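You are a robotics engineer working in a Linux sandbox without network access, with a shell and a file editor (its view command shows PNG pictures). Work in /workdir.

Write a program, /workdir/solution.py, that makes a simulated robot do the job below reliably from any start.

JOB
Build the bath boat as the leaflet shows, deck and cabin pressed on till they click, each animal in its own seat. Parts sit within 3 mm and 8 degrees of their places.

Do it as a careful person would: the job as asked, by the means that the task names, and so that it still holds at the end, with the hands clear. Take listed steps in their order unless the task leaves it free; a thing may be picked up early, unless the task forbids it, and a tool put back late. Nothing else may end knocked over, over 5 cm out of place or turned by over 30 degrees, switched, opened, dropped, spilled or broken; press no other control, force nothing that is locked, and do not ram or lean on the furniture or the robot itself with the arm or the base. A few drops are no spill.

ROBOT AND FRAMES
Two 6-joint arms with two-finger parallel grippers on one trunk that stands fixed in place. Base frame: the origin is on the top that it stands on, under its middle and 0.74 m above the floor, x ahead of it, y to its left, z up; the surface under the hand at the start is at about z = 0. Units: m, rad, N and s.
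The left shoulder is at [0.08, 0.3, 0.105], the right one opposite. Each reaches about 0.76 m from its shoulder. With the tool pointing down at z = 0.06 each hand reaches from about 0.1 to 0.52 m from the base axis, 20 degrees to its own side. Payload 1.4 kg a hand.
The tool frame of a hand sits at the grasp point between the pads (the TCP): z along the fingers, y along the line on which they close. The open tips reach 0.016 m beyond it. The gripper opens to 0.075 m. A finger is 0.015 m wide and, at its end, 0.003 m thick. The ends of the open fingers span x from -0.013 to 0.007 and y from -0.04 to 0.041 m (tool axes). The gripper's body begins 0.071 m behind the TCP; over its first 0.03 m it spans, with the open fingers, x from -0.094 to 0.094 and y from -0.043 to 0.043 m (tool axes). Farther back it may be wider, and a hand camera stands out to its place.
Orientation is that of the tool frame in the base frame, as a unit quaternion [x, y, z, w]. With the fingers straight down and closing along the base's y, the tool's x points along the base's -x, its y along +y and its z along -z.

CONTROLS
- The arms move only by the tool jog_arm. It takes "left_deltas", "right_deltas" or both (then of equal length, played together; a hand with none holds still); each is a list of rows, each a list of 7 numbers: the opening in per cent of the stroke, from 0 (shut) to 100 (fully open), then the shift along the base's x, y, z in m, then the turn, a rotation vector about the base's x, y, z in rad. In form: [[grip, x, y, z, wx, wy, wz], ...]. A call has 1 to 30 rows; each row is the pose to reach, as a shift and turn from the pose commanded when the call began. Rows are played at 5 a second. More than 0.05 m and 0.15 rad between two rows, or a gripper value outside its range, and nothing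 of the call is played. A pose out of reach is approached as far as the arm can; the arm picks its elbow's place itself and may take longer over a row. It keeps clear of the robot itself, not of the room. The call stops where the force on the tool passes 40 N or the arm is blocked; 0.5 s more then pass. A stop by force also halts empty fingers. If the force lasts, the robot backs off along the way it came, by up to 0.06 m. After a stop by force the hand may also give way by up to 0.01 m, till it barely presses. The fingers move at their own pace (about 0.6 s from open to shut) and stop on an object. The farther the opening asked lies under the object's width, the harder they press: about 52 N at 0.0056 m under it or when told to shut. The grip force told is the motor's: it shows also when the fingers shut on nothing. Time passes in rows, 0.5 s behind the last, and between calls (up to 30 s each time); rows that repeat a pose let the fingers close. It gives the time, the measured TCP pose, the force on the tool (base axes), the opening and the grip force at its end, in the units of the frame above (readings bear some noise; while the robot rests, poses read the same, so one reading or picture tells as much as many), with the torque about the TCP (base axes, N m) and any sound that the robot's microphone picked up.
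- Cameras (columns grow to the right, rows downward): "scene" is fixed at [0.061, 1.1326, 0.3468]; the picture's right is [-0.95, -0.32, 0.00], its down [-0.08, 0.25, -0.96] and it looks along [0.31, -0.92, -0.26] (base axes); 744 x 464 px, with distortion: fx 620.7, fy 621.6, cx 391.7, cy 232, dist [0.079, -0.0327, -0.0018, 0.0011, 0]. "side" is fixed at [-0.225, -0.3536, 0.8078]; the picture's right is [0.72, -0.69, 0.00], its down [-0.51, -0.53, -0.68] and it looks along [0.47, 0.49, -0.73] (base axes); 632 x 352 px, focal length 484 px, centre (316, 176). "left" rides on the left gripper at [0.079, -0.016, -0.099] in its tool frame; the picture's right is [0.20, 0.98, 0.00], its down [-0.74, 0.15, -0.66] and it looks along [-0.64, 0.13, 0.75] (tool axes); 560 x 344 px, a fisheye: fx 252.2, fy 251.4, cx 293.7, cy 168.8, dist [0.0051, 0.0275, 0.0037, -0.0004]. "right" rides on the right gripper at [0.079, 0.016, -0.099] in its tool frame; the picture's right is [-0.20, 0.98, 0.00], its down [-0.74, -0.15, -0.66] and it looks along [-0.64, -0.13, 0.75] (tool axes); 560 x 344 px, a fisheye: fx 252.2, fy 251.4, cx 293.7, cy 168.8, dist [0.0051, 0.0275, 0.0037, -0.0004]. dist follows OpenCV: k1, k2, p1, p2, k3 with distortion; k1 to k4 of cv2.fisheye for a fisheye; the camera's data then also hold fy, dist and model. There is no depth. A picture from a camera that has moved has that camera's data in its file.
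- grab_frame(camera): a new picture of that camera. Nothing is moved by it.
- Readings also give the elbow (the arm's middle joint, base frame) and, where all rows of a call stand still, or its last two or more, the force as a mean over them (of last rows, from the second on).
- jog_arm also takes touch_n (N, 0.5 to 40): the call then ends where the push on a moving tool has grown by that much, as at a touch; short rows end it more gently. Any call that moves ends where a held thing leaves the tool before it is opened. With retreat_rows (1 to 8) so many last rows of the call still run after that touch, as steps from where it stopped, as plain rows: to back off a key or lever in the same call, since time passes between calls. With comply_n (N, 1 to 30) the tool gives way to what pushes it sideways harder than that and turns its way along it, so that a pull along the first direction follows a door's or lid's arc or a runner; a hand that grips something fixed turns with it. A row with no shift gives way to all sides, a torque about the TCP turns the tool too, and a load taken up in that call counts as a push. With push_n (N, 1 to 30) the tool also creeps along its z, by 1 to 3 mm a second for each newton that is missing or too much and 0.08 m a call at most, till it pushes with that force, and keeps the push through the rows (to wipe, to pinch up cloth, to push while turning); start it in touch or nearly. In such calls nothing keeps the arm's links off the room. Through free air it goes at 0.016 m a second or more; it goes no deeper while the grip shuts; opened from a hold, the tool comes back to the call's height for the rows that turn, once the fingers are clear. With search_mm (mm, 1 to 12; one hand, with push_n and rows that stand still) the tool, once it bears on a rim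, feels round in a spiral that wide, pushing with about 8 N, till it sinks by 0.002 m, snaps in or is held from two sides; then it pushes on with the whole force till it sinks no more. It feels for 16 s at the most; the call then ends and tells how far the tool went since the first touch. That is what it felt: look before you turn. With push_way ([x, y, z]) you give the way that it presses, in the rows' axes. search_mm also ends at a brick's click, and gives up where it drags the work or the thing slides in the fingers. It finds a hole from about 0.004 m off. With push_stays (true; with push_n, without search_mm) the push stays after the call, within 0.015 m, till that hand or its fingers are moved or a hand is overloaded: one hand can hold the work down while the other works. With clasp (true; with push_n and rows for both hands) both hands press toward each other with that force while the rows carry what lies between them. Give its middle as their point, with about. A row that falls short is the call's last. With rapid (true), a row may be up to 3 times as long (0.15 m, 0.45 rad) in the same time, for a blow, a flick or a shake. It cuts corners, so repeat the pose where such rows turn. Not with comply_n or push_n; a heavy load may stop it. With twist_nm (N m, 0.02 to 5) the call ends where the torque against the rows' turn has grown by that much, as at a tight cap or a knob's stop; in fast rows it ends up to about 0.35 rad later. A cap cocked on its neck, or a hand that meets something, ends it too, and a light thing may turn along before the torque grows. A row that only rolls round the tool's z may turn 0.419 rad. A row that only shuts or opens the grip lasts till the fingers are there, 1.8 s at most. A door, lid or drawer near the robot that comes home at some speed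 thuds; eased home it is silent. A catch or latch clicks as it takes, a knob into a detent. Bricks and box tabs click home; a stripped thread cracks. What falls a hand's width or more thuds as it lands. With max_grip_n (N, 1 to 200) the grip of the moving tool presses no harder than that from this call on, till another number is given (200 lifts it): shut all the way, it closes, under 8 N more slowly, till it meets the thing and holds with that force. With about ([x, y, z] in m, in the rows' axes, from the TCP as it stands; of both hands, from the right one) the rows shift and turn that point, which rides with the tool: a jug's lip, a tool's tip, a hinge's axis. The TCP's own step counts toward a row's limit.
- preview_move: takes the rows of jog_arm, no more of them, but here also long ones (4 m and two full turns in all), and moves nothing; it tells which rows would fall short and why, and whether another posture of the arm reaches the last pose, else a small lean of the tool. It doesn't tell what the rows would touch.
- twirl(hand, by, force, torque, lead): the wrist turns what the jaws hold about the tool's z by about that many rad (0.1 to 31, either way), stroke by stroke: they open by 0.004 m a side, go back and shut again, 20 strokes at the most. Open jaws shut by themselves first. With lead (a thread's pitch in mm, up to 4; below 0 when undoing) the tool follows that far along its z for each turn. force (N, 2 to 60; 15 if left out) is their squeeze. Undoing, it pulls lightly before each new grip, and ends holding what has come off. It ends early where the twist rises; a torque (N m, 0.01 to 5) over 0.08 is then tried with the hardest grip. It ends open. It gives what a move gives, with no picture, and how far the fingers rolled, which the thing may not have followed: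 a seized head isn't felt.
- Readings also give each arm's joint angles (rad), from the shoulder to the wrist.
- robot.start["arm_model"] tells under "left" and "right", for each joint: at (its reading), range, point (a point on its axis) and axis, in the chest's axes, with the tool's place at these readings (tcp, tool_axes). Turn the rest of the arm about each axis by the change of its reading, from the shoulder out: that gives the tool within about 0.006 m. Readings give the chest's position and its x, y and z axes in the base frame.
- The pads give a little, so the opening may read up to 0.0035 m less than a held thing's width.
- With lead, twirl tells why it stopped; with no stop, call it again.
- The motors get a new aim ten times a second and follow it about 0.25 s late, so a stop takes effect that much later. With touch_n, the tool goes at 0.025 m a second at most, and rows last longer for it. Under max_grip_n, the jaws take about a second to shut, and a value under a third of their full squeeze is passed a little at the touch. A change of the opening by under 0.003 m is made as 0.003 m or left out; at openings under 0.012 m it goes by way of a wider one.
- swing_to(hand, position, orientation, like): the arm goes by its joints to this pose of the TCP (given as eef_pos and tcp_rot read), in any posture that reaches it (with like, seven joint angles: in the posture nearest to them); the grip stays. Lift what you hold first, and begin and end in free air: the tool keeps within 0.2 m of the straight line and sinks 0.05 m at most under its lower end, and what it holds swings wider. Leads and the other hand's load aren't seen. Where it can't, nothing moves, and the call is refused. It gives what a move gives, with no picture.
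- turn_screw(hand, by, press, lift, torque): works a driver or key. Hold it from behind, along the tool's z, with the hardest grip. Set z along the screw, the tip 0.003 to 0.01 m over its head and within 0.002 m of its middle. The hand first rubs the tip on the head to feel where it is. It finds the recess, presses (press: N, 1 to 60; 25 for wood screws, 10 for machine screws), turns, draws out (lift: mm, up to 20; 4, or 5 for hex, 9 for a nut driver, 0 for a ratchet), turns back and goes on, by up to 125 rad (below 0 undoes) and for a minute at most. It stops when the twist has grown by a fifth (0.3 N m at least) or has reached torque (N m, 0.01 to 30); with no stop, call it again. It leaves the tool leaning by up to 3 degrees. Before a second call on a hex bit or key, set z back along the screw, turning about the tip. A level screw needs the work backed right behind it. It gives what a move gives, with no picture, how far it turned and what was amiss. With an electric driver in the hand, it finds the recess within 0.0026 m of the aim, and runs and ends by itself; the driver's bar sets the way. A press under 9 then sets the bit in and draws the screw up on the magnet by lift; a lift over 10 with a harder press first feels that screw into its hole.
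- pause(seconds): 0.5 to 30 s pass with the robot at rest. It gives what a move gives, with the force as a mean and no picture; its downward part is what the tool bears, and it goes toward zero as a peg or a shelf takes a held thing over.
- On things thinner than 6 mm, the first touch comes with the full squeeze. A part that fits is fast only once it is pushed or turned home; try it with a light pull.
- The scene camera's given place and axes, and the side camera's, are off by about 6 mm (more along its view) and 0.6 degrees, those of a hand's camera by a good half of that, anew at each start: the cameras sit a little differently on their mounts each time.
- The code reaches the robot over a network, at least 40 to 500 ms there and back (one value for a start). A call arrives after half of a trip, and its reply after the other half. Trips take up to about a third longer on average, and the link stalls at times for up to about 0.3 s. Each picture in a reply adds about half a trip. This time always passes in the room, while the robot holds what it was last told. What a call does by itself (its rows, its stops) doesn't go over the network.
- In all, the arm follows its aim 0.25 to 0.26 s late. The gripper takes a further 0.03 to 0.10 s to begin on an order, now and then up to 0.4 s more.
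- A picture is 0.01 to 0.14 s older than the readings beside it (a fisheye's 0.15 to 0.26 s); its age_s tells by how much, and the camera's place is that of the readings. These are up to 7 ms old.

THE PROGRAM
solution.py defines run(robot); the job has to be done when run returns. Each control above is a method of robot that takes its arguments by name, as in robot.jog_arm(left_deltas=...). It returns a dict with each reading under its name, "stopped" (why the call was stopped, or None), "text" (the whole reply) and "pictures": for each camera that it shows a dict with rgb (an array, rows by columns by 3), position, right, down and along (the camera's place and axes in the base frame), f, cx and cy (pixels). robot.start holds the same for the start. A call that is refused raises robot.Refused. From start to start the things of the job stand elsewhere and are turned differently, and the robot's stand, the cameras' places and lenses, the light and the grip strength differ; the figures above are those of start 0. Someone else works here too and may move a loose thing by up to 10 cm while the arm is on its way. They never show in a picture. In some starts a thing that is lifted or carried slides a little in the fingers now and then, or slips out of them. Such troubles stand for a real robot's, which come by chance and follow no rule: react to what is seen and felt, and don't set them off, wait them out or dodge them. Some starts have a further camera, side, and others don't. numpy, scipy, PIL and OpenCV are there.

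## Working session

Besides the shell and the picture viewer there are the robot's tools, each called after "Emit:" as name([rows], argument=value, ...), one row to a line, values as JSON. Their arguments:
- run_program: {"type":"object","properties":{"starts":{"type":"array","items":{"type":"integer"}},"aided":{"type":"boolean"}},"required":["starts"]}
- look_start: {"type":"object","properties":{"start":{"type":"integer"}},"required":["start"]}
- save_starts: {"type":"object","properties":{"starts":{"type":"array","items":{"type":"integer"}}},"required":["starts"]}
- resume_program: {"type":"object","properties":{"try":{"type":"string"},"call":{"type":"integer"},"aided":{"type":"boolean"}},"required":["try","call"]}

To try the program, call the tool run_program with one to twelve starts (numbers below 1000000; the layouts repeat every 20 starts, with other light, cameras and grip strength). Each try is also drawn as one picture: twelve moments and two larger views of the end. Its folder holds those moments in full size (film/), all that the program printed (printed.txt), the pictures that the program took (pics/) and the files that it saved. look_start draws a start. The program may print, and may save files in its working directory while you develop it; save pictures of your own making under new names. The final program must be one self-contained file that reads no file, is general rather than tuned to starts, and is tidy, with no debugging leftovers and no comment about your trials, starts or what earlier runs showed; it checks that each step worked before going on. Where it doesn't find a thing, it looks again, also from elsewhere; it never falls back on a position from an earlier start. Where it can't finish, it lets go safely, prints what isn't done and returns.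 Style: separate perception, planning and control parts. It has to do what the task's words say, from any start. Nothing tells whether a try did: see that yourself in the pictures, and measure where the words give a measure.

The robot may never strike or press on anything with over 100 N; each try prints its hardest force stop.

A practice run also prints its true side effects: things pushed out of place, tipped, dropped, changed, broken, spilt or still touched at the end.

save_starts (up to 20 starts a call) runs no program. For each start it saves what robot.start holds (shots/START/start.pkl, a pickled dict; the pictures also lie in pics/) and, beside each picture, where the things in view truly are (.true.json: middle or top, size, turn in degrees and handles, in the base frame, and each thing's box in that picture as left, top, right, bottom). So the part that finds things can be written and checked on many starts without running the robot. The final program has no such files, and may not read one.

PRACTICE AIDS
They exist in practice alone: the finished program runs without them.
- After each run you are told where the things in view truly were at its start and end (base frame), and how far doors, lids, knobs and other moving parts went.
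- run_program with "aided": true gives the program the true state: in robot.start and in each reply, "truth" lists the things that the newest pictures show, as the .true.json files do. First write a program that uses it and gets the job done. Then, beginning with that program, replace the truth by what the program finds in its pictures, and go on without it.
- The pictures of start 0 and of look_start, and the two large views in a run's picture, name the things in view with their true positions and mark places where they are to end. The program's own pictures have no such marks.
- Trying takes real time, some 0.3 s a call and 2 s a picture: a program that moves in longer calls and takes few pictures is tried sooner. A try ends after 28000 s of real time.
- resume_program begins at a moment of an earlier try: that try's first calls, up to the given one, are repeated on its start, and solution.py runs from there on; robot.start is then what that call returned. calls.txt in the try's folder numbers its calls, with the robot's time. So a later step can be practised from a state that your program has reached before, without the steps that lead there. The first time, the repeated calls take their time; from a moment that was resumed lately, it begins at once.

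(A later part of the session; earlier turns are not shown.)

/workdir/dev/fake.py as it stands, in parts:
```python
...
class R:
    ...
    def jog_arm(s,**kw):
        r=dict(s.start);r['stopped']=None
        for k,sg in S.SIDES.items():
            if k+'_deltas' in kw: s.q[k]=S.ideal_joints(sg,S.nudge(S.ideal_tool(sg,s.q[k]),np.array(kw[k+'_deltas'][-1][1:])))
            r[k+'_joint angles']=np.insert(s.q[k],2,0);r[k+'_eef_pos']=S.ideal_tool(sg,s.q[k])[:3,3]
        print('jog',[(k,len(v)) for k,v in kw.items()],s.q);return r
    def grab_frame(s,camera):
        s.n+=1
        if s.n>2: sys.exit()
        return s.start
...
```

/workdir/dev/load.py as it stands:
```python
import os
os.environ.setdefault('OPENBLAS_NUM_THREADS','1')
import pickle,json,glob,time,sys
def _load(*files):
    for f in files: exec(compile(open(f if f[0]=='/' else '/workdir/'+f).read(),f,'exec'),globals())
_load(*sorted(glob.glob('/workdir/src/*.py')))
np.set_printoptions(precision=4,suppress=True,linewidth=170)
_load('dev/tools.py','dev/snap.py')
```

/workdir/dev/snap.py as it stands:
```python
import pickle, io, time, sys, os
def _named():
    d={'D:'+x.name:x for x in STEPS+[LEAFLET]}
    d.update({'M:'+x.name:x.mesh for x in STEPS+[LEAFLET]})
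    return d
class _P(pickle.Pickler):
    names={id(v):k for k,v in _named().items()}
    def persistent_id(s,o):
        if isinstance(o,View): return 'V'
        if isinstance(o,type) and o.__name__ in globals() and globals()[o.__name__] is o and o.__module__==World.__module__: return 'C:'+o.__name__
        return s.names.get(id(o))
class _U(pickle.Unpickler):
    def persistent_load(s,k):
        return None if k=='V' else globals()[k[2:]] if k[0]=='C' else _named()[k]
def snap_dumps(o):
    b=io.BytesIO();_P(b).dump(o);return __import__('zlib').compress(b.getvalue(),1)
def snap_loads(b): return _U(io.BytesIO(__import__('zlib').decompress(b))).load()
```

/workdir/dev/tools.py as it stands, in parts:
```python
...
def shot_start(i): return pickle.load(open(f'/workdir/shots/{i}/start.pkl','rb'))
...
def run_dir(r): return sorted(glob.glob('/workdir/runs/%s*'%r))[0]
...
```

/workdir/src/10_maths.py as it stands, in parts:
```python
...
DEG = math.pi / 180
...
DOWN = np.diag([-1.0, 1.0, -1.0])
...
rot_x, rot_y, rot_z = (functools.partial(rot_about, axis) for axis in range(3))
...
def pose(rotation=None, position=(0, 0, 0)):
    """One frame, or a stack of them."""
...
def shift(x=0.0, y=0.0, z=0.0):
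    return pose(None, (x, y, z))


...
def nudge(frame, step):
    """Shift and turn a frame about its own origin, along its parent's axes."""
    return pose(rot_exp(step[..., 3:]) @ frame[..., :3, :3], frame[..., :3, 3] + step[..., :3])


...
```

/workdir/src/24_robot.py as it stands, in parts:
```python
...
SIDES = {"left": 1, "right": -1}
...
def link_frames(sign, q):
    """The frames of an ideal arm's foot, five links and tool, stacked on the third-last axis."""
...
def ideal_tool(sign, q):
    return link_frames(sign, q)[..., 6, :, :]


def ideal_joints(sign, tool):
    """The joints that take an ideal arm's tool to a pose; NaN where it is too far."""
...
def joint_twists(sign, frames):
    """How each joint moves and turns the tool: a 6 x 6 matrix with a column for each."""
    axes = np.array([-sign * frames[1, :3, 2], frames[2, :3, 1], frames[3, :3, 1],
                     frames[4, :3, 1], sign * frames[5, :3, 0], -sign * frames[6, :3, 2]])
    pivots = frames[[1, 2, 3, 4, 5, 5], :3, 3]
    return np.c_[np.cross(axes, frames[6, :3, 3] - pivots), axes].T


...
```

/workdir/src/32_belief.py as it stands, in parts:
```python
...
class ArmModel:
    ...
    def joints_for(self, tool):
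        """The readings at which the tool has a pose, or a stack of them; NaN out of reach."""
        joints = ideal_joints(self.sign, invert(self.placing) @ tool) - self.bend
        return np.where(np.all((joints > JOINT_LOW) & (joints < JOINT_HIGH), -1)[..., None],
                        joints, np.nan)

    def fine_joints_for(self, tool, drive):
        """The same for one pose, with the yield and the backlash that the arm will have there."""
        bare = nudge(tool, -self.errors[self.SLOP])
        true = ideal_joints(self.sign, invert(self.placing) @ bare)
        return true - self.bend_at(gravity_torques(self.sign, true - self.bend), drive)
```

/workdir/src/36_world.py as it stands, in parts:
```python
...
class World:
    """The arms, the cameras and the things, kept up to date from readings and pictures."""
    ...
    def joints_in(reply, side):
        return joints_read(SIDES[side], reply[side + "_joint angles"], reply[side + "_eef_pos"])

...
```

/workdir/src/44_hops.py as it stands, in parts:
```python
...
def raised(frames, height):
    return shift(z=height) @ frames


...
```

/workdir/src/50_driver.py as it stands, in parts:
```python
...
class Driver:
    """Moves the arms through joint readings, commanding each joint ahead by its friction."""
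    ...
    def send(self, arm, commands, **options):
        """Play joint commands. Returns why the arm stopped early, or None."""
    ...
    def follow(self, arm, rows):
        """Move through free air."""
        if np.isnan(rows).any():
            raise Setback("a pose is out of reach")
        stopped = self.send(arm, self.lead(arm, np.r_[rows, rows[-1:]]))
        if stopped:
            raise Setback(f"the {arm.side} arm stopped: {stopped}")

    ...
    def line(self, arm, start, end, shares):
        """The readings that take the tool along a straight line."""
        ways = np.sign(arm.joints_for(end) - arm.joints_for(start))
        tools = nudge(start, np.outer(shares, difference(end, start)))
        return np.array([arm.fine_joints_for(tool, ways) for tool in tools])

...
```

```bash
cd /workdir; cat src/46_scout.py src/50_driver.py src/52_skills.py src/60_job.py
```

```text
# ======================================================================================
# Planning: where to look and where to wait
# ======================================================================================

SAFE_HEIGHT = 0.1  # a hand above this clears every loose part, known or not


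def random_postures(count, low, high):
    """Joints with the bearing, shoulder, elbow, outward lean, side lean and roll within bounds."""
    joints = RANDOM.uniform(low, high, (count, 6))
    joints[:, 3] = np.pi - joints[:, 1] - joints[:, 2] - joints[:, 3]
    joints[:, 4] += np.pi / 2
    return joints[np.isfinite(strain(joints))]


def in_the_clear(world, arm, joints):
    """Whether postures are fit to stay in: high enough, over the table and away from all things."""
    room = Room.as_it_is(world, arm)
    over_table = world.table.inside(arm.links_at(joints)[:, 6, :3, 3]) > 0
    return (room.heights(joints) > SAFE_HEIGHT) & over_table & (room.clearance(joints) > 0.02)


def waiting_postures(world, arm):
    """Folded postures, those that leave the other arm most room first."""
    joints = random_postures(300, (-2.0, -0.6, 1.7, 0, -0.1, -0.3), (2.0, -0.2, 2.3, 0.5, 0.1, 0.3))
    joints = joints[in_the_clear(world, arm, joints)]
    places = arm.links_at(joints)[:, 3:, :3, 3]
    inward = np.max(-arm.sign * places[..., 1], 1) + 0.15 * np.max(places[..., 0], 1)
    return joints[np.argsort(inward + 0.1 * norm((joints - arm.joints) * JOINT_PACE))]


class Scout:
    """Keeps track of the ground that is still to be looked over, and chooses viewpoints."""

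    def __init__(self, world):
        self.world = world
        x, y = np.meshgrid(np.arange(-0.24, 0.85, 0.03), np.arange(-1.05, 1.06, 0.03))
        spots = np.c_[x.ravel(), y.ravel(), np.full(x.size, 0.015)]
        self.spots = spots[in_work_zone(spots)]
        self.need = np.ones(len(self.spots))

    def renew(self, around=None):
        """Make all ground worth another look, most of all around a point."""
        self.need = np.ones(len(self.spots))
        if around is not None:
            self.need += 12 * np.exp(-norm((self.spots - around)[:, :2]) / 0.08)

    def note(self, look):
        sharpness = self._sharpness(look.view, carry(invert(look.view.pose), self.spots))
        if self.world.missing:
            shown = Backdrop(look.view, self.world.bodies()).shows(self.spots)
            self.need *= 1 - 0.75 * sharpness * np.where(shown, 1, 0.3)

    @staticmethod
    def _sharpness(view, points):
        """How well points in a camera's frame would show, from 0 to 1."""
        scale = view.focal[0] / np.maximum(norm(points), 0.01) * MM
        return view.shows(view.project(points), 25) * (points[..., 2] > 0) * np.clip(2 * scale - 0.7, 0, 1)

    def next_views(self):
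        """Views of the ground that most needs it, and of the unsure sightings of missing parts."""
        world = self.world
        likely = (world.table.inside(self.spots) > -0.06) & (world.table.before_wall(self.spots) > 0)
        wanted = [world.whole_mesh(part) for part in world.missing]
        guesses = [guess.frame[:3, 3] for guess in world.guesses if guess.mesh in wanted]
        return self.views_of(np.concatenate([self.spots[likely], np.reshape(guesses, (-1, 3))]),
                             np.r_[self.need[likely], np.full(len(guesses), 25)])

    def views_of(self, points, weights, arms=None):
        """Arms with postures from which weighted points show well, each with its worth, best first."""
        views = []
        for arm in arms or [arm for arm in self.world.arms.values() if arm.held is None]:
            camera = self.world.cameras[arm.side]
            joints = random_postures(1500, (-2.4, -0.5, 0.7, -0.2, -0.5, -1.8), (2.4, 0.9, 2.2, 0.8, 0.5, 1.8))
            tools = arm.links_at(joints)[:, 6]
            level = np.abs(tools[:, 2, 3] - SAFE_HEIGHT - 0.08) < 0.06
            joints, seen = joints[level], carry(invert(tools[level] @ camera.local), points)
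            fingers = Backdrop(camera.view, [(gripper_mesh(STROKE), camera.view.pose @ invert(camera.local))])
            worth = (self._sharpness(camera.view, seen) * fingers.locate(seen)[2]) @ weights
            worth = worth / (1 + 0.6 * norm((joints - arm.joints) * JOINT_PACE))
            best = np.argsort(-worth)[:60]
            views += [(worth[k], arm, joints[k]) for k in best[in_the_clear(self.world, arm, joints[best])]]
        return sorted(views, key=lambda view: -view[0])
# ======================================================================================
# Control: the motors
# ======================================================================================


class Setback(Exception):
    """Something didn't go as planned; the step is taken up again from what is then seen."""


class Driver:
    """Moves the arms through joint readings, commanding each joint ahead by its friction."""

    LAG = np.array([7, 17, 13, 10, 13, 12]) / 1000
    RUN_UP = 0.012  # how far (rad) a joint must move for it to stop where it is expected to

    def __init__(self, robot, world):
        self.robot, self.world = robot, world
        self.commands = {side: arm.joints for side, arm in world.arms.items()}
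        self.grips = dict.fromkeys(SIDES, 100.0)
        self.ways = {side: np.zeros(6) for side in SIDES}
        self.leads = {side: np.array([-self.LAG, self.LAG]) for side in SIDES}
        self.reply = robot.start

    def look(self, camera):
        return self.world.observe(camera, self.robot.grab_frame(camera=camera)["pictures"][camera])

    def send(self, arm, commands, **options):
        """Play joint commands. Returns why the arm stopped early, or None."""
        rows = [self.commands[arm.side]]
        for command in commands:
            rows += list(self._steps(arm.sign, rows[-1], command))
        for begin in range(1, len(rows), 20):
            tools = ideal_tool(arm.sign, np.array(rows[begin - 1:begin + 20]))
            deltas = np.c_[np.full(len(tools) - 1, self.grips[arm.side]), difference(tools[1:], tools[0])]
            self.reply = self.robot.jog_arm(**{arm.side + "_deltas": deltas.tolist()}, **options)
            self.commands[arm.side] = rows[begin + len(deltas) - 1]
            if self.reply["stopped"]:
                self.commands[arm.side] = World.joints_in(self.reply, arm.side)
            self.world.read(self.reply, self.commands)
            if self.reply["stopped"]:
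                return self.reply["stopped"]
        return None

    @staticmethod
    def _steps(sign, start, end):
        for count in itertools.count(2):
            rows = np.linspace(start, end, count)
            tools = ideal_tool(sign, rows)
            steps = difference(tools[1:], tools[:-1])
            if norm(steps[:, :3]).max() < 0.042 and norm(steps[:, 3:]).max() < 0.125:
                return rows[1:]

    def lead(self, arm, rows):
        """The commands at which the joints pass through rows of readings."""
        ways, commands = self.ways[arm.side], []
        for step, row in zip(np.diff(rows, axis=0, prepend=arm.joints[None]), rows):
            ways[:] = np.where(np.abs(step) > 1e-4, np.sign(step), ways)
            commands.append(row + np.where(ways > 0, *self.leads[arm.side][::-1]) * np.abs(ways))
        return commands

    def follow(self, arm, rows):
        """Move through free air."""
        if np.isnan(rows).any():
            raise Setback("a pose is out of reach")
        stopped = self.send(arm, self.lead(arm, np.r_[rows, rows[-1:]]))
        if stopped:
            raise Setback(f"the {arm.side} arm stopped: {stopped}")

    def travel(self, arm, goal, floor):
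        """Go to a posture round all that is in the way."""
        room = Room.as_it_is(self.world, arm)
        for margin in (0.02, 0.012, 0.006):
            route = room.route(arm.joints, goal, floor * margin / 0.02, margin)
            if route is not None:
                legs = [np.linspace(a, b, int(norm((b - a) * JOINT_PACE) / 0.05) + 2)[1:]
                        for a, b in zip(route, route[1:])]
                return self.follow(arm, np.concatenate(legs))
        raise Setback(f"the {arm.side} arm finds no way")

    def line(self, arm, start, end, shares):
        """The readings that take the tool along a straight line."""
        ways = np.sign(arm.joints_for(end) - arm.joints_for(start))
        tools = nudge(start, np.outer(shares, difference(end, start)))
        return np.array([arm.fine_joints_for(tool, ways) for tool in tools])

    def approach(self, arm, start, end):
        """Go to `start`, then ease along a line to `end` with every joint running the same way."""
        count = int(norm(end[:3, 3] - start[:3, 3]) / 0.012) + 6
        shares = 1 - np.linspace(1, 0, count) ** 2
        rows = self.line(arm, start, end, shares)
        stroke = rows[-1] - rows[0]
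        ways = np.where(stroke < 0, -1, 1)
        rows -= np.outer((1 - shares) ** 1.5, ways * np.maximum(self.RUN_UP - np.abs(stroke), 0))
        self.follow(arm, np.r_[rows[:1], rows[:1] + (rows[1] - rows[0]) * 0.05, rows[1:]])
        missed = np.clip(rows[-1] - arm.joints, -0.015, 0.015)
        self.leads[arm.side][(ways > 0).astype(int), np.arange(6)] += 0.7 * missed

    def glide(self, arm, end, pace=0.008):
        """Move the tool in a straight line from where it is."""
        count = int(norm(end[:3, 3] - arm.frame[:3, 3]) / pace) + 2
        self.follow(arm, self.line(arm, arm.frame, end, np.r_[0.02, np.linspace(0, 1, count)[1:]]))

    def set_fingers(self, arm, width):
        self.grips[arm.side] = float(np.clip(100 * width / STROKE, 0, 100))
        self.send(arm, [self.commands[arm.side]])
# ======================================================================================
# Control: looking, picking and placing
# ======================================================================================


class Worker:
    """The skills of the two hands, each checked by their cameras."""

    def __init__(self, robot):
        self.world = World(robot.start)
        self.driver, self.scout = Driver(robot, self.world), Scout(self.world)
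        for name, picture in sorted(robot.start["pictures"].items(), key=lambda item: item[0] in SIDES):
            self.scout.note(self.world.observe(name, picture))

    def look(self, arm):
        look = self.driver.look(arm.side)
        self.scout.note(look)
        return look

    def visit(self, views):
        """Take a picture from the best of the views that can be got to."""
        for _, arm, joints in views[:6]:
            try:
                self.driver.travel(arm, joints, SAFE_HEIGHT)
            except Setback:
                continue
            return self.look(arm)
        return None

    def survey(self, wanted, most=30):
        """Look over the table until the wanted parts are found or nothing is left to see."""
        for _ in range(most):
            if all(part.found for part in wanted):
                return
            views = self.scout.next_views()
            if not views or views[0][0] < 4 or self.visit(views) is None:
                return

    def make_way(self, arm):
        """Fold the other arm away."""
        other = next(other for other in self.world.arms.values() if other is not arm)
        if other.joints[1] > -0.1 or np.min(other.sign * other.links[3:, 1, 3]) < 0.22:
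            for joints in waiting_postures(self.world, other)[:5]:
                try:
                    return self.driver.travel(other, joints, SAFE_HEIGHT)
                except Setback:
                    continue

    def reach(self, arm, tool, floor):
        joints = arm.joints_for(tool)
        if np.isnan(joints).any():
            raise Setback("a pose is out of reach")
        self.driver.travel(arm, joints, floor)

    def pick(self, part, hop):
        arm, driver, grasps = hop.arm, self.driver, grasps_of(part.design)
        grasp, width, standoff = (column[hop.pick] for column in (grasps.tools, grasps.widths, grasps.standoffs))
        self.make_way(arm)
        driver.set_fingers(arm, width + PICK_SLACK)
        self.reach(arm, backed(part.frame @ grasp, standoff), TALLEST_PART + 0.01)
        if part not in self.look(arm).fits:
            raise Setback(f"the {part.name} isn't where it was")
        for back in (standoff, 0.012, 0.012):
            driver.approach(arm, backed(part.frame @ grasp, back), part.frame @ grasp)
            self.look(arm)
            error = difference(part.frame @ grasp, arm.frame)
            print("  pick error", show6(error))
            if norm(error[:3]) < 1.5 * MM and norm(error[3:]) < 2 * DEG:
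                break
        driver.set_fingers(arm, 0)
        print("  width", arm.width, width, driver.reply[arm.side + "_grip_force"])
        if abs(arm.width - width + 1 * MM) > 3 * MM:
            raise Setback(f"the fingers missed the {part.name}")
        part.loosen(part.play(1.5, 2))
        self.look(arm)
        part.hand_to(arm, spread(0.3, 0.7))
        arm.held = part
        print("  in hand", show6(difference(invert(part.local), grasp)))
        driver.glide(arm, raised(arm.frame, LIFT))
        self.look(arm)
        print("  in hand", show6(difference(invert(part.local), grasp)))

    def let_go(self, arm, width, standoff):
        arm.held.hand_to(None, spread(0.3, 0.5))
        arm.held = None
        self.driver.set_fingers(arm, width)
        self.driver.glide(arm, backed(arm.frame, standoff))

    def put_down(self, part, hop):
        arm, driver, grasps = hop.arm, self.driver, grasps_of(part.design)
        site = hop.site @ grasps.tools[hop.place] @ invert(grasps.tools[hop.pick])
        self.reach(arm, raised(site, LIFT) @ invert(part.local), 0)
        self.look(arm)
        driver.approach(arm, raised(site, LIFT) @ invert(part.local), raised(site, -0.5 * MM) @ invert(part.local))
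        self.look(arm)
        print("  put", show6(difference(part.frame, site)))
        self.let_go(arm, grasps.widths[hop.pick] + PICK_SLACK, grasps.standoffs[hop.pick])
        part.put(None, pose(rot_z(heading(part.frame)), part.frame[:3, 3] * [1, 1, 0]), lying(2, 3))
        self.look(arm)

    def seat(self, part, hop):
        arm, driver, world, grasps = hop.arm, self.driver, self.world, grasps_of(part.design)
        turn = grasps.tools[hop.place] @ invert(grasps.tools[hop.pick])
        entry, base = part.design.entry * MM, world.parts[part.design.base]

        def tool_at(height):
            return seat_of(world, part) @ shift(z=height) @ turn @ invert(part.local)

        def offset():
            return difference(invert(seat_of(world, part)) @ part.frame, turn)

        self.reach(arm, tool_at(entry + LIFT), 0)
        self.look(arm)
        for _ in range(5):
            driver.approach(arm, tool_at(entry + LIFT), tool_at(entry + 2 * MM))
            self.look(arm)
            print("  hover", show6(offset()), show6(np.sqrt(np.diag(world.belief.doubt(part.jacobian_against(base))))),
                  driver.reply[arm.side + "_wrist_force"])
            if norm(offset()[:2]) < 0.5 * MM and norm(offset()[3:]) < 0.8 * DEG:
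                break
        for height in (entry / 2, 0, -3 * MM, -8 * MM, -14 * MM)[:5 if part.design.clicks else 3]:
            rows = driver.line(arm, arm.frame, tool_at(height), np.linspace(0, 1, 5)[1:])
            stopped = driver.send(arm, driver.lead(arm, np.r_[rows, rows[-1:], rows[-1:]]))
            part.loosen(spread(0.2, 0.3))
            base.root.loosen(base.root.play(0.5, 0.3))
            self.look(arm)
            print("  down", round(height / MM, 1), show6(offset()), driver.reply[arm.side + "_mean force"], stopped,
                  [line for line in driver.reply["text"].splitlines() if not line.startswith(("left", "right", "chest", "time"))])
        self.let_go(arm, max(grasps.widths[hop.pick] + RELEASE_SLACK, 0.013), grasps.standoffs[hop.pick])
        part.hand_to(base, spread(0.7, 1))
        self.look(arm)
        print("  seated", show6(offset()))
def run(robot):
    worker = Worker(robot)
    world = worker.world
    worker.survey(world.parts.values())
    for design in STEPS[1:]:
        part = world.parts[design.name]
        for attempt in range(4):
            try:
                worker.survey([part, world.parts["hull"]])
                hop = plan_hop(world, part)
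                print(design.name, hop_text(world, part, hop))
                worker.pick(part, hop)
                if hop.site is None:
                    worker.seat(part, hop)
                    break
                worker.put_down(part, hop)
            except Setback as setback:
                print("SETBACK", setback)
                if hop.arm.held:
                    return
                hop.arm.joints[1] > 0 and worker.driver.glide(hop.arm, backed(hop.arm.frame, 0.03))
                worker.driver.set_fingers(hop.arm, STROKE)
                worker.scout.renew(part.frame[:3, 3])
```

```bash
cd /workdir/dev; cat debug.py build.py see.py; ls ../runs; grep -n "^def " tools.py snap.py
```

```text
np.set_printoptions(precision=4,suppress=True,linewidth=170)
class _Log:
    def __init__(s,robot):
        s._r=robot;s.start=robot.start;s.Refused=robot.Refused;s.n=0;s.truth=None;s.log=[];s.t=0
    def __getattr__(s,name):
        def call(**kw):
            r=getattr(s._r,name)(**kw);s.n+=1;s.truth=r.get('truth',s.truth);s.t=r.get('time_s',s.t)
            s.log.append((s.n,name,kw,{k:v for k,v in r.items() if k!='pictures'}));return r
        return call
_observe=World.observe
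def _obs(w,name,pic):
    os.makedirs('snap',exist_ok=True)
    votes=w.table.points;w.table.points=None
    open('snap/%03d_%s.pkl'%(LOG.n,name),'wb').write(snap_dumps((w,name,{k:v for k,v in pic.items() if k!='rgb'},LOG.truth)));w.table.points=votes
    miss=set(w.missing);t=time.process_time();k=_observe(w,name,pic)
    print('    #%d %s t%.0f %.1fs fits:%s%s%s%s'%(LOG.n,name[0],LOG.t,time.process_time()-t,','.join('%s%d'%(x.name.split()[-1][:3],f.support*10) for x,f in k.fits.items()),
        ' DENIED '+','.join(x.name for x in k.denied) if k.denied else '',' NEW '+','.join(x.name for x in miss-set(w.missing)) if miss-set(w.missing) else '',
        ' LOST '+','.join(x.name for x in set(w.missing)-miss) if set(w.missing)-miss else ''),flush=True)
    return k
World.observe=_obs
_run=run
def run(robot):
    global LOG
    LOG=_Log(robot)
    try: _run(LOG)
    finally:
        pickle.dump(LOG.log,open('log.pkl','wb'));print('cpu',time.process_time(),'calls',LOG.n)
import glob,sys
src='\n\n'.join(open(f).read().strip('\n')+'\n' for f in sorted(glob.glob('/workdir/src/*.py')))
if 'final' not in sys.argv:
    src="import os\nos.environ.setdefault('OPENBLAS_NUM_THREADS','1')\n"+src+'\n'+''.join(open('/workdir/dev/'+f).read() for f in ['tools.py','snap.py']+[a for a in sys.argv[1:]]+['debug.py'])
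open('/workdir/solution.py','w').write(src);print(len(src.splitlines()),'lines')
# see.py RUN PART|- n1 n2 ... : belief after each picture; opts raw, sN (scale), cN (columns), zN (crop size)
from load import *
r,part=sys.argv[1:3];ns=[int(a) for a in sys.argv[3:] if a.isdigit()];o={a[0]:float(a[1:]) for a in sys.argv[3:] if a[0] in 'scz'}
S=o.get('s',1.5 if part=='-' else 3);ims=[]
for n in ns:
    w,name,pic,truth=snap(r,n);k=w.observe(name,pic);b=w.bodies();v=k.view
    im=canvas(v,S) if 'raw' in sys.argv else overlay(v,b,range(len(w.things)),S)
    if part!='-':
        p=w.parts[[x for x in w.parts if x.startswith(part)][0]];im=crop_at(im,v.pixels(carry(p.frame,p.mesh.middle))*S,int(o.get('z',480)))
        f=k.fits.get(p);print(n,show6(difference(p.local,np.eye(4))),f and 'sup %.2f fill %.2f shown %.2f size %.0f sur %.1f'%(f.support,f.fill,f.shown,f.size,f.surprise))
    cv2.putText(im,str(n),(5,22),0,.7,(255,255,255),2);ims.append(im)
cv2.imwrite('v/a.png',tile(ims,int(o.get('c',min(len(ims),2 if part=='-' else 3)))))
002_start0
003_start13
004_start13
005_start13
005_start19
006_start8
007_start0
007_start15
008_start0
009_start0
010_start18
tools.py:3:def true_frame(name,t):
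tools.py:6:def true_frames(things):
tools.py:12:def shot_truth(i):
tools.py:19:def shot_start(i): return pickle.load(open(f'/workdir/shots/{i}/start.pkl','rb'))
tools.py:20:def canvas(v,scale=1):
tools.py:23:def overlay(v,bodies,idx=None,scale=3):
tools.py:29:def tile(ims,cols):
tools.py:33:def show6(d): return '[%.1f %.1f %.1f | %.1f %.1f %.1f]'%(*(d[:3]/MM),*(d[3:]/DEG))
tools.py:34:def part_errors(w,T,names=None):
tools.py:45:def true_world(i):
tools.py:55:def hop_text(w,p,h):
tools.py:59:def run_dir(r): return sorted(glob.glob('/workdir/runs/%s*'%r))[0]
tools.py:60:def snap(r,n,cam='*'):
tools.py:64:def snaps(r): return sorted({int(os.path.basename(f).split('_')[0]) for f in glob.glob(run_dir(r)+'/snap/*.pkl')})
tools.py:65:def crop_at(im,uv,size):
tools.py:67:def pic_file(r,n,name):
snap.py:2:def _named():
snap.py:15:def snap_dumps(o):
snap.py:17:def snap_loads(b): return _U(io.BytesIO(__import__('zlib').decompress(b))).load()
```

View /workdir/start0/pics/000_side.png

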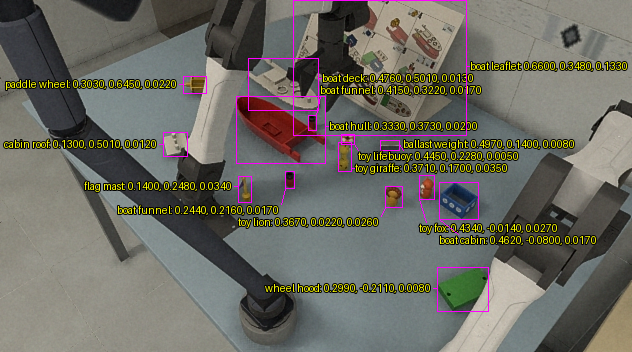

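```bash
cd /workdir/dev; cat t23.py; cat > t24.py <<'E'
from load import *
log=pickle.load(open(run_dir('010')+'/log.pkl','rb'));st=shot_start(18)
cmd={s:ideal_tool(SIDES[s],World.joints_in(st,s)) for s in SIDES}
X={s:[] for s in SIDES};Y={s:[] for s in SIDES}
for n,name,kw,r in log:
    if name!='jog_arm':continue
    for s in SIDES:
        if s+'_deltas' in kw:
            cmd[s]=nudge(cmd[s],np.array(kw[s+'_deltas'][-1][1:]))
            q=World.joints_in(r,s)
            if r['stopped']: cmd[s]=ideal_tool(SIDES[s],q);print('stop',n,r['stopped']);continue
            d=ideal_joints(SIDES[s],cmd[s])-q
            w=np.r_[r[s+'_wrist_force'],r[s+'_wrist_torque']]
            X[s].append(d);Y[s].append(-w@joint_twists(SIDES[s],link_frames(SIDES[s],q)))
for s in SIDES:
    x,y=np.array(X[s]),np.array(Y[s]);print(s,len(x))
    for j in range(6):
        A=np.c_[x[:,j],np.sign(x[:,j]),np.ones(len(x))];c=np.linalg.lstsq(A,y[:,j],rcond=None)[0]
        print(j+1,c.round(3),'res',np.std(A@c-y[:,j]).round(3),'range',x[:,j].min().round(3),x[:,j].max().round(3))
print(set(k for _,_,_,r in log for k in r))
E
python3 t24.py
```

```text
from load import *
L=pickle.load(open(run_dir(sys.argv[1])+'/log.pkl','rb'));s=shot_start(int(run_dir(sys.argv[1]).split('start')[-1])%20)
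q={k:World.joints_in(s,k) for k in SIDES}
for n,name,kw,r in L:
    for k,sg in SIDES.items():
        if k+'_deltas' in kw:
            rows=ideal_joints(sg,nudge(ideal_tool(sg,q[k]),np.array(kw[k+'_deltas'])[:,1:]));q[k]=rows[-1]
            if int(sys.argv[2])<=n<=int(sys.argv[3]): print(n,k[0],len(rows),'stroke',((rows[-1]-rows[min(1,len(rows)-1)])*1000).round(),'cmd-read',((q[k]-World.joints_in(r,k))*1000).round(1))
left 198
1 [12.366  0.063 -0.044] res 0.228 range -0.008 0.013
2 [36.203 -0.262  0.258] res 0.641 range -0.033 0.032
3 [34.761  0.185  0.018] res 0.587 range -0.04 0.045
4 [-3.001  0.025  0.028] res 0.453 range -0.065 0.019
5 [ 4.616  0.007 -0.017] res 0.126 range -0.043 0.016
6 [-1.427  0.039  0.001] res 0.06 range -0.025 0.03
right 51
1 [8.799 0.115 0.134] res 0.341 range -0.015 0.01
2 [28.115 -0.279  0.31 ] res 1.181 range -0.041 0.034
3 [89.176 -0.34   0.347] res 0.83 range -0.028 0.03
4 [-40.703   0.187   0.1  ] res 0.86 range -0.033 0.031
5 [12.045 -0.103 -0.023] res 0.158 range -0.023 0.015
6 [1.33  0.06  0.024] res 0.079 range -0.025 0.028
{'chest position', 'left_elbow', 'right_grip_force', 'text', 'right_joint angles', 'left_eef_pos', 'right_wrist_force', 'left_grip_force', 'left_mean force', "right joints allow a turn about the tool's z of", 'right_mean force', 'stopped', 'left_joint angles', 'right_tcp_rot', 'right_eef_pos', 'right_wrist_torque', 'left_wrist_torque', "left joints allow a turn about the tool's z of", 'taken', 'right_width', 'left_tcp_rot', 'left_width', 'right_elbow', 'chest axes', 'truth', 'left_wrist_force', 'time_s'}
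```

```bash
cd /workdir/dev; grep -n -A42 "^deck" ../runs/010_start18/printed.txt | cut -c1-170 | grep -v "^[0-9]*-    #" | head -30; grep -n -A42 "^deck" ../runs/010_start18/printed.txt | grep "#" | cut -c1-30 | tail -9; python3 - <<'E'
import pickle
L=pickle.load(open('/workdir/runs/010_start18/log.pkl','rb'))
print([ (n,r['taken']) for n,_,_,r in L if 'taken' in r][:3]); print(L[130][3]['text'][:1500])
E
cat snap.py
```

```text
64:deck l w39 tilt0 r0.30 c0.1
67-  pick error [1.3 -3.1 -0.8 | -0.4 0.1 -0.1]
69-  pick error [0.8 -1.7 -0.6 | -0.0 0.0 -0.1]
71-  pick error [1.9 0.4 -0.5 | 0.1 -0.3 -0.0]
72-  width 0.0393 0.0394 56.6
74-  in hand [-1.8 0.1 0.7 | -0.3 0.4 -0.6]
76-  in hand [-1.7 0.1 0.7 | -0.3 0.4 -0.5]
79-  hover [2.1 0.3 5.0 | 0.1 -0.1 -0.1] [0.3 0.3 0.2 | 0.1 0.2 0.2] [1.7, 1.9, 2.4]
81-  hover [1.4 -1.2 5.3 | -0.2 -0.0 -0.1] [0.4 0.3 0.2 | 0.1 0.2 0.2] [0.6, 1.3, 2.7]
83-  hover [1.3 -2.1 5.2 | -0.4 -0.1 -0.2] [0.4 0.3 0.2 | 0.1 0.1 0.2] [1.3, -0.3, 2.8]
85-  hover [1.2 -0.9 6.5 | -0.3 -0.2 -0.2] [0.4 0.3 0.2 | 0.1 0.1 0.2] [1.7, -0.9, 0.8]
87-  hover [0.4 -0.6 5.4 | -0.1 -0.0 -0.3] [0.4 0.3 0.2 | 0.1 0.1 0.2] [-0.2, -0.3, 0.5]
89-  down 2.5 [-1.8 -0.4 2.9 | -0.1 0.1 -0.7] [0.56, -0.81, 0.59] None []
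91-  down 0.0 [-1.5 -0.2 2.3 | 0.0 0.1 -0.4] [-0.34, 0.9, 0.65] None []
93-  down -3.0 [-1.3 -0.2 1.9 | 0.1 0.0 -0.3] [1.02, -0.32, 5.65] None []
95-  down -8.0 [-1.4 -0.2 1.7 | 0.2 0.0 -0.3] [0.79, -0.59, 9.09] None []
97-  down -14.0 [-1.5 -0.2 1.5 | 0.4 -0.0 -0.3] [2.57, -1.33, 13.34] None []
99-  seated [-2.0 -0.6 2.3 | 0.3 -0.0 -0.4]
100-hood r w52 tilt0 r0.17 c2.4 via(0.26,-0.07)
103-  pick error [-0.4 -0.2 0.8 | -0.2 -0.2 0.3]
104-  width 0.0512 0.0518 57.0
106-  in hand [0.1 -0.3 -0.8 | 0.1 -0.2 -0.2]
88-    #98 l t192 0.3s fits:de
90-    #100 l t195 0.3s fits:d
92-    #102 l t198 0.3s fits:d
94-    #104 l t200 0.2s fits:d
96-    #106 l t203 0.3s fits:d
98-    #109 l t208 0.5s fits:d
101-    #113 r t217 0.3s fits:
102-    #115 r t221 0.1s fits:
105-    #117 r t222 0.3s fits:
[(2, ''), (4, ''), (7, '')]
time_s: 248.3
left_eef_pos: [0.2638, -0.0766, 0.0274]
left_tcp_rot: [0.264, 0.964, -0.005, 0.023]
left_wrist_force: [-0.8, 0.5, 1.6]
left_wrist_torque: [0.05, -0.01, -0.03]
left_width: 0.063
left_grip_force: 0.0
left_joint angles: [1.035, 0.778, 0.0, 1.124, 1.197, 1.595, 0.501]
left_elbow: [0.1648, 0.1229, 0.2929]
right_eef_pos: [0.2323, -0.3016, 0.168]
right_tcp_rot: [0.008, 0.998, -0.004, 0.069]
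right_wrist_force: [0.9, 1.2, -1.7]
right_wrist_torque: [0.08, -0.01, -0.05]
right_width: 0.0632
right_grip_force: 0.1
right_joint angles: [-0.005, -0.319, 0.0, 1.906, 1.419, 1.578, 0.01]
right_elbow: [-0.0029, -0.3, 0.3559]
left joints allow a turn about the tool's z of: [2.618, -1.571]
chest position: [-0.0001, -0.0, 0.1049]
chest axes: [[1.0, 0.0, 0.0], [0.0, 1.0, 0.0], [0.0, 0.0, 1.0]]
import pickle, io, time, sys, os
def _named():
    d={'D:'+x.name:x for x in STEPS+[LEAFLET]}
    d.update({'M:'+x.name:x.mesh for x in STEPS+[LEAFLET]})
    return d
class _P(pickle.Pickler):
    names={id(v):k for k,v in _named().items()}
    def persistent_id(s,o):
        if isinstance(o,View): return 'V'
        if isinstance(o,type) and o.__name__ in globals() and globals()[o.__name__] is o and o.__module__==World.__module__: return 'C:'+o.__name__
        return s.names.get(id(o))
class _U(pickle.Unpickler):
    def persistent_load(s,k):
        return None if k=='V' else globals()[k[2:]] if k[0]=='C' else _named()[k]
def snap_dumps(o):
    b=io.BytesIO();_P(b).dump(o);return __import__('zlib').compress(b.getvalue(),1)
def snap_loads(b): return _U(io.BytesIO(__import__('zlib').decompress(b))).load()
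```

```bash
cd /workdir/dev; cat > x1.py <<'E'
def say(tag,r,s='left'):
    print(tag,'t',r['time_s'],r[s+'_eef_pos'],r[s+'_tcp_rot'],r[s+'_wrist_force'],r.get(s+'_mean force'),r['stopped'],[l for l in r['text'].splitlines() if not l.startswith(("left","right","chest","time"))],[k for k in r if not k.startswith(("left","right","chest","time"))],flush=True)
def run(robot):
    for k in range(8):
        r=robot.jog_arm(left_deltas=[[0,0,0,-.002,0,0,0]]+[[0,0,0,-.004,0,0,0]]*3);say(k,r)
        if r['stopped']: break
    robot.grab_frame(camera='left')
    r=robot.jog_arm(left_deltas=[[0,0,0,.01*k,0,0,0] for k in (1,2,3,4,4,4)]);say('up',r)
    robot.grab_frame(camera='left')
E
python3 build.py x1.py
```

```text
2542 lines
```

Emit:
resume_program(try="010_start18", call=105, aided=true)

```text
start 18: the program ran to its end; ended at 219 s after 11 calls; force stops 0; side effects: boat deck is still touched; picture: runs/011_start18/film.png
truly, at the start (base frame, m): boat hull middle [0.318, 0.15, 0.02], turned -91.0 degrees; ballast weight middle [0.301, -0.037, 0.008], turned 45.0 degrees; paddle wheel middle [0.146, 0.153, 0.022], turned -24.0 degrees; wheel hood middle [0.256, -0.267, 0.008], turned -89.0 degrees; cabin roof middle [0.323, 0.626, 0.012], turned 154.0 degrees; boat funnel middle [0.43, 0.096, 0.017], turned 149.0 degrees; boat funnel middle [0.189, 0.046, 0.017], turned -128.0 degrees; flag mast middle [0.423, -0.018, 0.034], turned -107.0 degrees; toy lifebuoy middle [0.146, 0.581, 0.005], turned 36.0 degrees; toy lion middle [0.474, 0.201, 0.026], turned -146.0 degrees; toy giraffe middle [0.153, -0.134, 0.035], turned 144.0 degrees; toy fox middle [0.106, -0.035, 0.027], turned -49.0 degrees; boat deck middle [0.349, 0.44,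 0.013], turned -24.0 degrees; boat cabin middle [0.42, -0.19, 0.017], turned -48.0 degrees; boat leaflet middle [0.61, 0.125, 0.133], turned -91.0 degrees
truly, at the end (base frame, m): boat hull middle [0.318, 0.154, 0.02], turned -90.0 degrees; ballast weight middle [0.317, 0.143, 0.012], turned 90.0 degrees; paddle wheel middle [0.317, 0.261, 0.03], turned -89.0 degrees; wheel hood middle [0.256, -0.267, 0.008], turned -89.0 degrees; cabin roof middle [0.323, 0.626, 0.012], turned 154.0 degrees; boat funnel middle [0.43, 0.096, 0.017], turned 149.0 degrees; boat funnel middle [0.189, 0.046, 0.017], turned -128.0 degrees; flag mast middle [0.423, -0.018, 0.034], turned -107.0 degrees; toy lifebuoy middle [0.146, 0.581, 0.005], turned 36.0 degrees; toy lion middle [0.474, 0.201, 0.026], turned -146.0 degrees; toy giraffe middle [0.153, -0.134, 0.035], turned 144.0 degrees; toy fox middle [0.106, -0.035, 0.027], turned -49.0 degrees; boat deck middle [0.318, 0.154, 0.048], turned -90.0 degrees; boat cabin middle [0.42, -0.19, 0.017], turned -48.0 degrees; boat leaflet middle [0.61, 0.125, 0.133], turned -91.0 degrees
0 t 204.6 [0.3192, 0.1741, 0.0623] [0.712, 0.702, 0.017, 0.005] [1.5, -1.4, 16.0] [1.99, -1.84, 16.0] None ['heard: snap'] ['stopped', 'text', 'heard', 'truth', 'pictures']
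1 t 206.1 [0.3192, 0.1741, 0.062] [0.712, 0.702, 0.018, 0.006] [1.8, -1.8, 18.6] [2.32, -2.47, 18.7] None [] ['stopped', 'text', 'truth', 'pictures']
2 t 207.7 [0.3189, 0.1739, 0.0619] [0.712, 0.702, 0.019, 0.007] [2.1, -2.4, 20.3] [2.5, -2.05, 20.72] None [] ['stopped', 'text', 'truth', 'pictures']
3 t 209.3 [0.3185, 0.1741, 0.062] [0.712, 0.702, 0.022, 0.009] [1.9, -2.1, 23.1] [2.02, -2.32, 23.29] None [] ['stopped', 'text', 'truth', 'pictures']
4 t 210.9 [0.3178, 0.1746, 0.061] [0.712, 0.702, 0.022, 0.008] [1.5, -2.5, 25.0] [1.46, -1.83, 25.17] None [] ['stopped', 'text', 'truth', 'pictures']
5 t 212.5 [0.3169, 0.1753, 0.0601] [0.712, 0.702, 0.022, 0.007] [1.6, -1.7, 27.0] [1.35, -1.77, 27.15] None [] ['stopped', 'text', 'truth', 'pictures']
6 t 214.0 [0.3169, 0.1757, 0.0598] [0.711, 0.702, 0.022, 0.006] [0.7, -2.2, 30.2] [1.11, -2.52, 29.82] None [] ['stopped', 'text', 'truth', 'pictures']
7 t 215.6 [0.3167, 0.1757, 0.058] [0.711, 0.702, 0.022, 0.004] [0.3, -3.1, 31.5] [1.12, -2.39, 31.5] None [] ['stopped', 'text', 'truth', 'pictures']
up t 218.0 [0.3189, 0.1748, 0.0626] [0.712, 0.702, 0.023, 0.006] [-2.6, 2.3, 5.8] [-1.57, 2.32, 5.95] None [] ['stopped', 'text', 'truth', 'pictures']
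cpu 0.60046958 calls 11
```

```bash
cd /workdir/dev; cat > x1.py <<'E'
def run(robot):
    w=World(robot.start);d=Driver(robot,w);arm=w.arms['left'];rng=np.random.default_rng(1);out=[]
    for pos,lean in (((.33,.15,.13),0),((.45,.45,.13),-20)):
        T=pose(rot_y(lean*DEG)@DOWN,pos)
        d.follow(arm,np.linspace(arm.joints,arm.joints_for(T),8))
        for run_up,n,dwell in ((.008,6,2),(.014,6,2),(.02,6,2),(.014,3,2),(.014,10,2),(.03,10,3)):
            A=[];B=[]
            for k in range(10):
                E=shift(*rng.normal(0,.0004,3))@T;t=np.linspace(0,1,n+1)
                rows=d.line(arm,raised(E,.012),E,1-(1-t)**2);stroke=rows[-1]-rows[0];ways=np.where(stroke<-.002,-1,1)
                rows-=np.outer((1-t)**2,ways*np.maximum(run_up-np.abs(stroke),0))
                c=np.r_[np.repeat(rows[:1]-ways*d.LAG,dwell,0),rows[:1]+ways*d.LAG*.5,rows[1:]+ways*d.LAG,rows[-1:]+ways*d.LAG]
                d.send(arm,c);a=arm.joints-rows[-1];A.append(a)
                r2=np.array([arm.fine_joints_for(raised(E,-h),ways) for h in (.001,.002,.003,.0035,.0035)])
                d.send(arm,r2+ways*d.LAG);B.append(arm.joints-r2[-1]-a)
            J=joint_twists(1,link_frames(1,arm.joints))[:3];A=np.array(A[1:]);B=np.array(B[1:])
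            print(run_up,n,ways,'mean',(A.mean(0)*1e3).round(1),'sd',(A.std(0)*1e3).round(1),'mm',((A@J.T).std(0)*1e3).round(2),'on',((B@J.T).mean(0)*1e3).round(2),((B@J.T).std(0)*1e3).round(2),flush=True)
E
python3 build.py x1.py
```

```text
2550 lines
```

Emit:
resume_program(try="010_start18", call=1, aided=true)

```text
start 18: the program ran to its end; ended at 600 s after 242 calls; force stops 0; side effects: none; picture: runs/012_start18/film.png
truly, at the start (base frame, m): boat hull middle [0.318, 0.15, 0.02], turned -91.0 degrees; ballast weight middle [0.301, -0.037, 0.008], turned 45.0 degrees; paddle wheel middle [0.146, 0.153, 0.022], turned -24.0 degrees; wheel hood middle [0.256, -0.267, 0.008], turned -89.0 degrees; cabin roof middle [0.323, 0.626, 0.012], turned 154.0 degrees; boat funnel middle [0.43, 0.096, 0.017], turned 149.0 degrees; boat funnel middle [0.189, 0.046, 0.017], turned -128.0 degrees; flag mast middle [0.423, -0.018, 0.034], turned -107.0 degrees; toy lifebuoy middle [0.146, 0.581, 0.005], turned 36.0 degrees; toy lion middle [0.474, 0.201, 0.026], turned -146.0 degrees; toy giraffe middle [0.153, -0.134, 0.035], turned 144.0 degrees; toy fox middle [0.106, -0.035, 0.027], turned -49.0 degrees; boat deck middle [0.349, 0.44, 0.013], turned -24.0 degrees; boat cabin middle [0.42, -0.19, 0.017], turned -48.0 degrees; boat leaflet middle [0.61, 0.125, 0.133], turned -91.0 degrees
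truly, at the end (base frame, m): boat hull middle [0.318, 0.15, 0.02], turned -91.0 degrees; ballast weight middle [0.301, -0.037, 0.008], turned 45.0 degrees; paddle wheel middle [0.146, 0.153, 0.022], turned -24.0 degrees; wheel hood middle [0.256, -0.267, 0.008], turned -89.0 degrees; cabin roof middle [0.323, 0.626, 0.012], turned 154.0 degrees; boat funnel middle [0.43, 0.096, 0.017], turned 149.0 degrees; boat funnel middle [0.189, 0.046, 0.017], turned -128.0 degrees; flag mast middle [0.423, -0.018, 0.034], turned -107.0 degrees; toy lifebuoy middle [0.146, 0.581, 0.005], turned 36.0 degrees; toy lion middle [0.474, 0.201, 0.026], turned -146.0 degrees; toy giraffe middle [0.153, -0.134, 0.035], turned 144.0 degrees; toy fox middle [0.106, -0.035, 0.027], turned -49.0 degrees; boat deck middle [0.349, 0.44, 0.013], turned -24.0 degrees; boat cabin middle [0.42, -0.19, 0.017], turned -48.0 degrees; boat leaflet middle [0.61, 0.125, 0.133], turned -91.0 degrees
0.008 6 [ 1 -1  1 -1  1  1] mean [ 0.3  0.5 -0.9  0.4  0.7  4.9] sd [0.9 1.3 3.4 2.5 2.1 1.2] mm [0.37 0.34 0.75] on [-0.42 -0.2  -0.66] [0.33 0.24 0.48]
0.014 6 [ 1 -1  1 -1  1  1] mean [3.7 0.9 1.5 0.1 3.  6.9] sd [1.6 2.4 4.  3.1 2.6 1.6] mm [0.43 0.45 0.62] on [-0.13 -0.2   0.04] [0.34 0.23 0.8 ]
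0.02 6 [ 1 -1  1 -1  1  1] mean [ 3.6  2.4 -1.1  2.3  2.   7.5] sd [1.3 1.7 1.9 2.  2.2 1.6] mm [0.25 0.35 0.48] on [-0.52 -0.23  0.08] [0.39 0.23 0.47]
0.014 3 [ 1 -1  1 -1  1  1] mean [ 6.6  0.3 -1.   1.6  3.5 10.1] sd [0.8 2.4 4.6 3.5 1.2 1.9] mm [0.42 0.34 0.85] on [-0.67 -0.    0.35] [0.43 0.27 1.07]
0.014 10 [ 1 -1  1 -1  1  1] mean [ 6.8 -1.  -0.9  4.2  1.2 10.1] sd [1.9 1.5 2.  1.6 3.1 1.7] mm [0.36 0.28 0.45] on [-0.37 -0.19 -0.04] [0.25 0.4  0.77]
0.03 10 [ 1 -1  1 -1  1  1] mean [ 8.2 -1.8 -0.1  3.1  0.8 13.1] sd [1.3 2.5 3.3 2.6 1.3 2.2] mm [0.33 0.32 0.39] on [-0.33 -0.08  0.48] [0.42 0.26 0.66]
0.008 6 [ 1 -1  1 -1  1  1] mean [ 2.9 -9.8 10.   2.1  1.   6.7] sd [1.3 2.2 1.6 1.  2.1 1.4] mm [0.24 0.33 1.08] on [ 0.14 -0.19 -0.06] [0.38 0.4  1.17]
0.014 6 [ 1 -1  1 -1  1  1] mean [ 2.5 -6.9  6.9  4.7 -1.   6.7] sd [1.5 2.7 5.7 4.4 1.9 1.2] mm [0.39 0.47 1.27] on [ 0.26 -0.42 -0.21] [0.49 0.45 1.51]
0.02 6 [ 1 -1  1 -1  1  1] mean [ 3.  -3.1  5.   6.1 -1.   6.9] sd [1.4 1.9 3.7 3.1 0.9 1.1] mm [0.42 0.47 0.39] on [ 0.11 -0.47  0.02] [0.43 0.58 0.55]
0.014 3 [ 1 -1  1 -1  1  1] mean [ 5.1 -7.3  9.3  2.4  1.6  7.8] sd [0.9 1.7 2.6 2.1 1.6 1.4] mm [0.34 0.28 0.96] on [ 0.29 -0.01  0.  ] [0.45 0.21 0.64]
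0.014 10 [ 1 -1  1 -1  1  1] mean [ 5.4 -6.4  1.3  8.1  1.5  8.3] sd [1.5 1.2 2.7 2.1 3.2 1.9] mm [0.34 0.35 0.98] on [ 0.11  0.05 -0.82] [0.65 0.61 1.24]
0.03 10 [ 1 -1  1 -1  1  1] mean [ 5.9 -2.4  5.2  4.6  0.9  8.4] sd [1.4 2.6 3.4 3.2 1.8 1.4] mm [0.49 0.28 0.19] on [ 0.07 -0.28  0.47] [0.53 0.42 0.44]
cpu 3.70878887 calls 242
```

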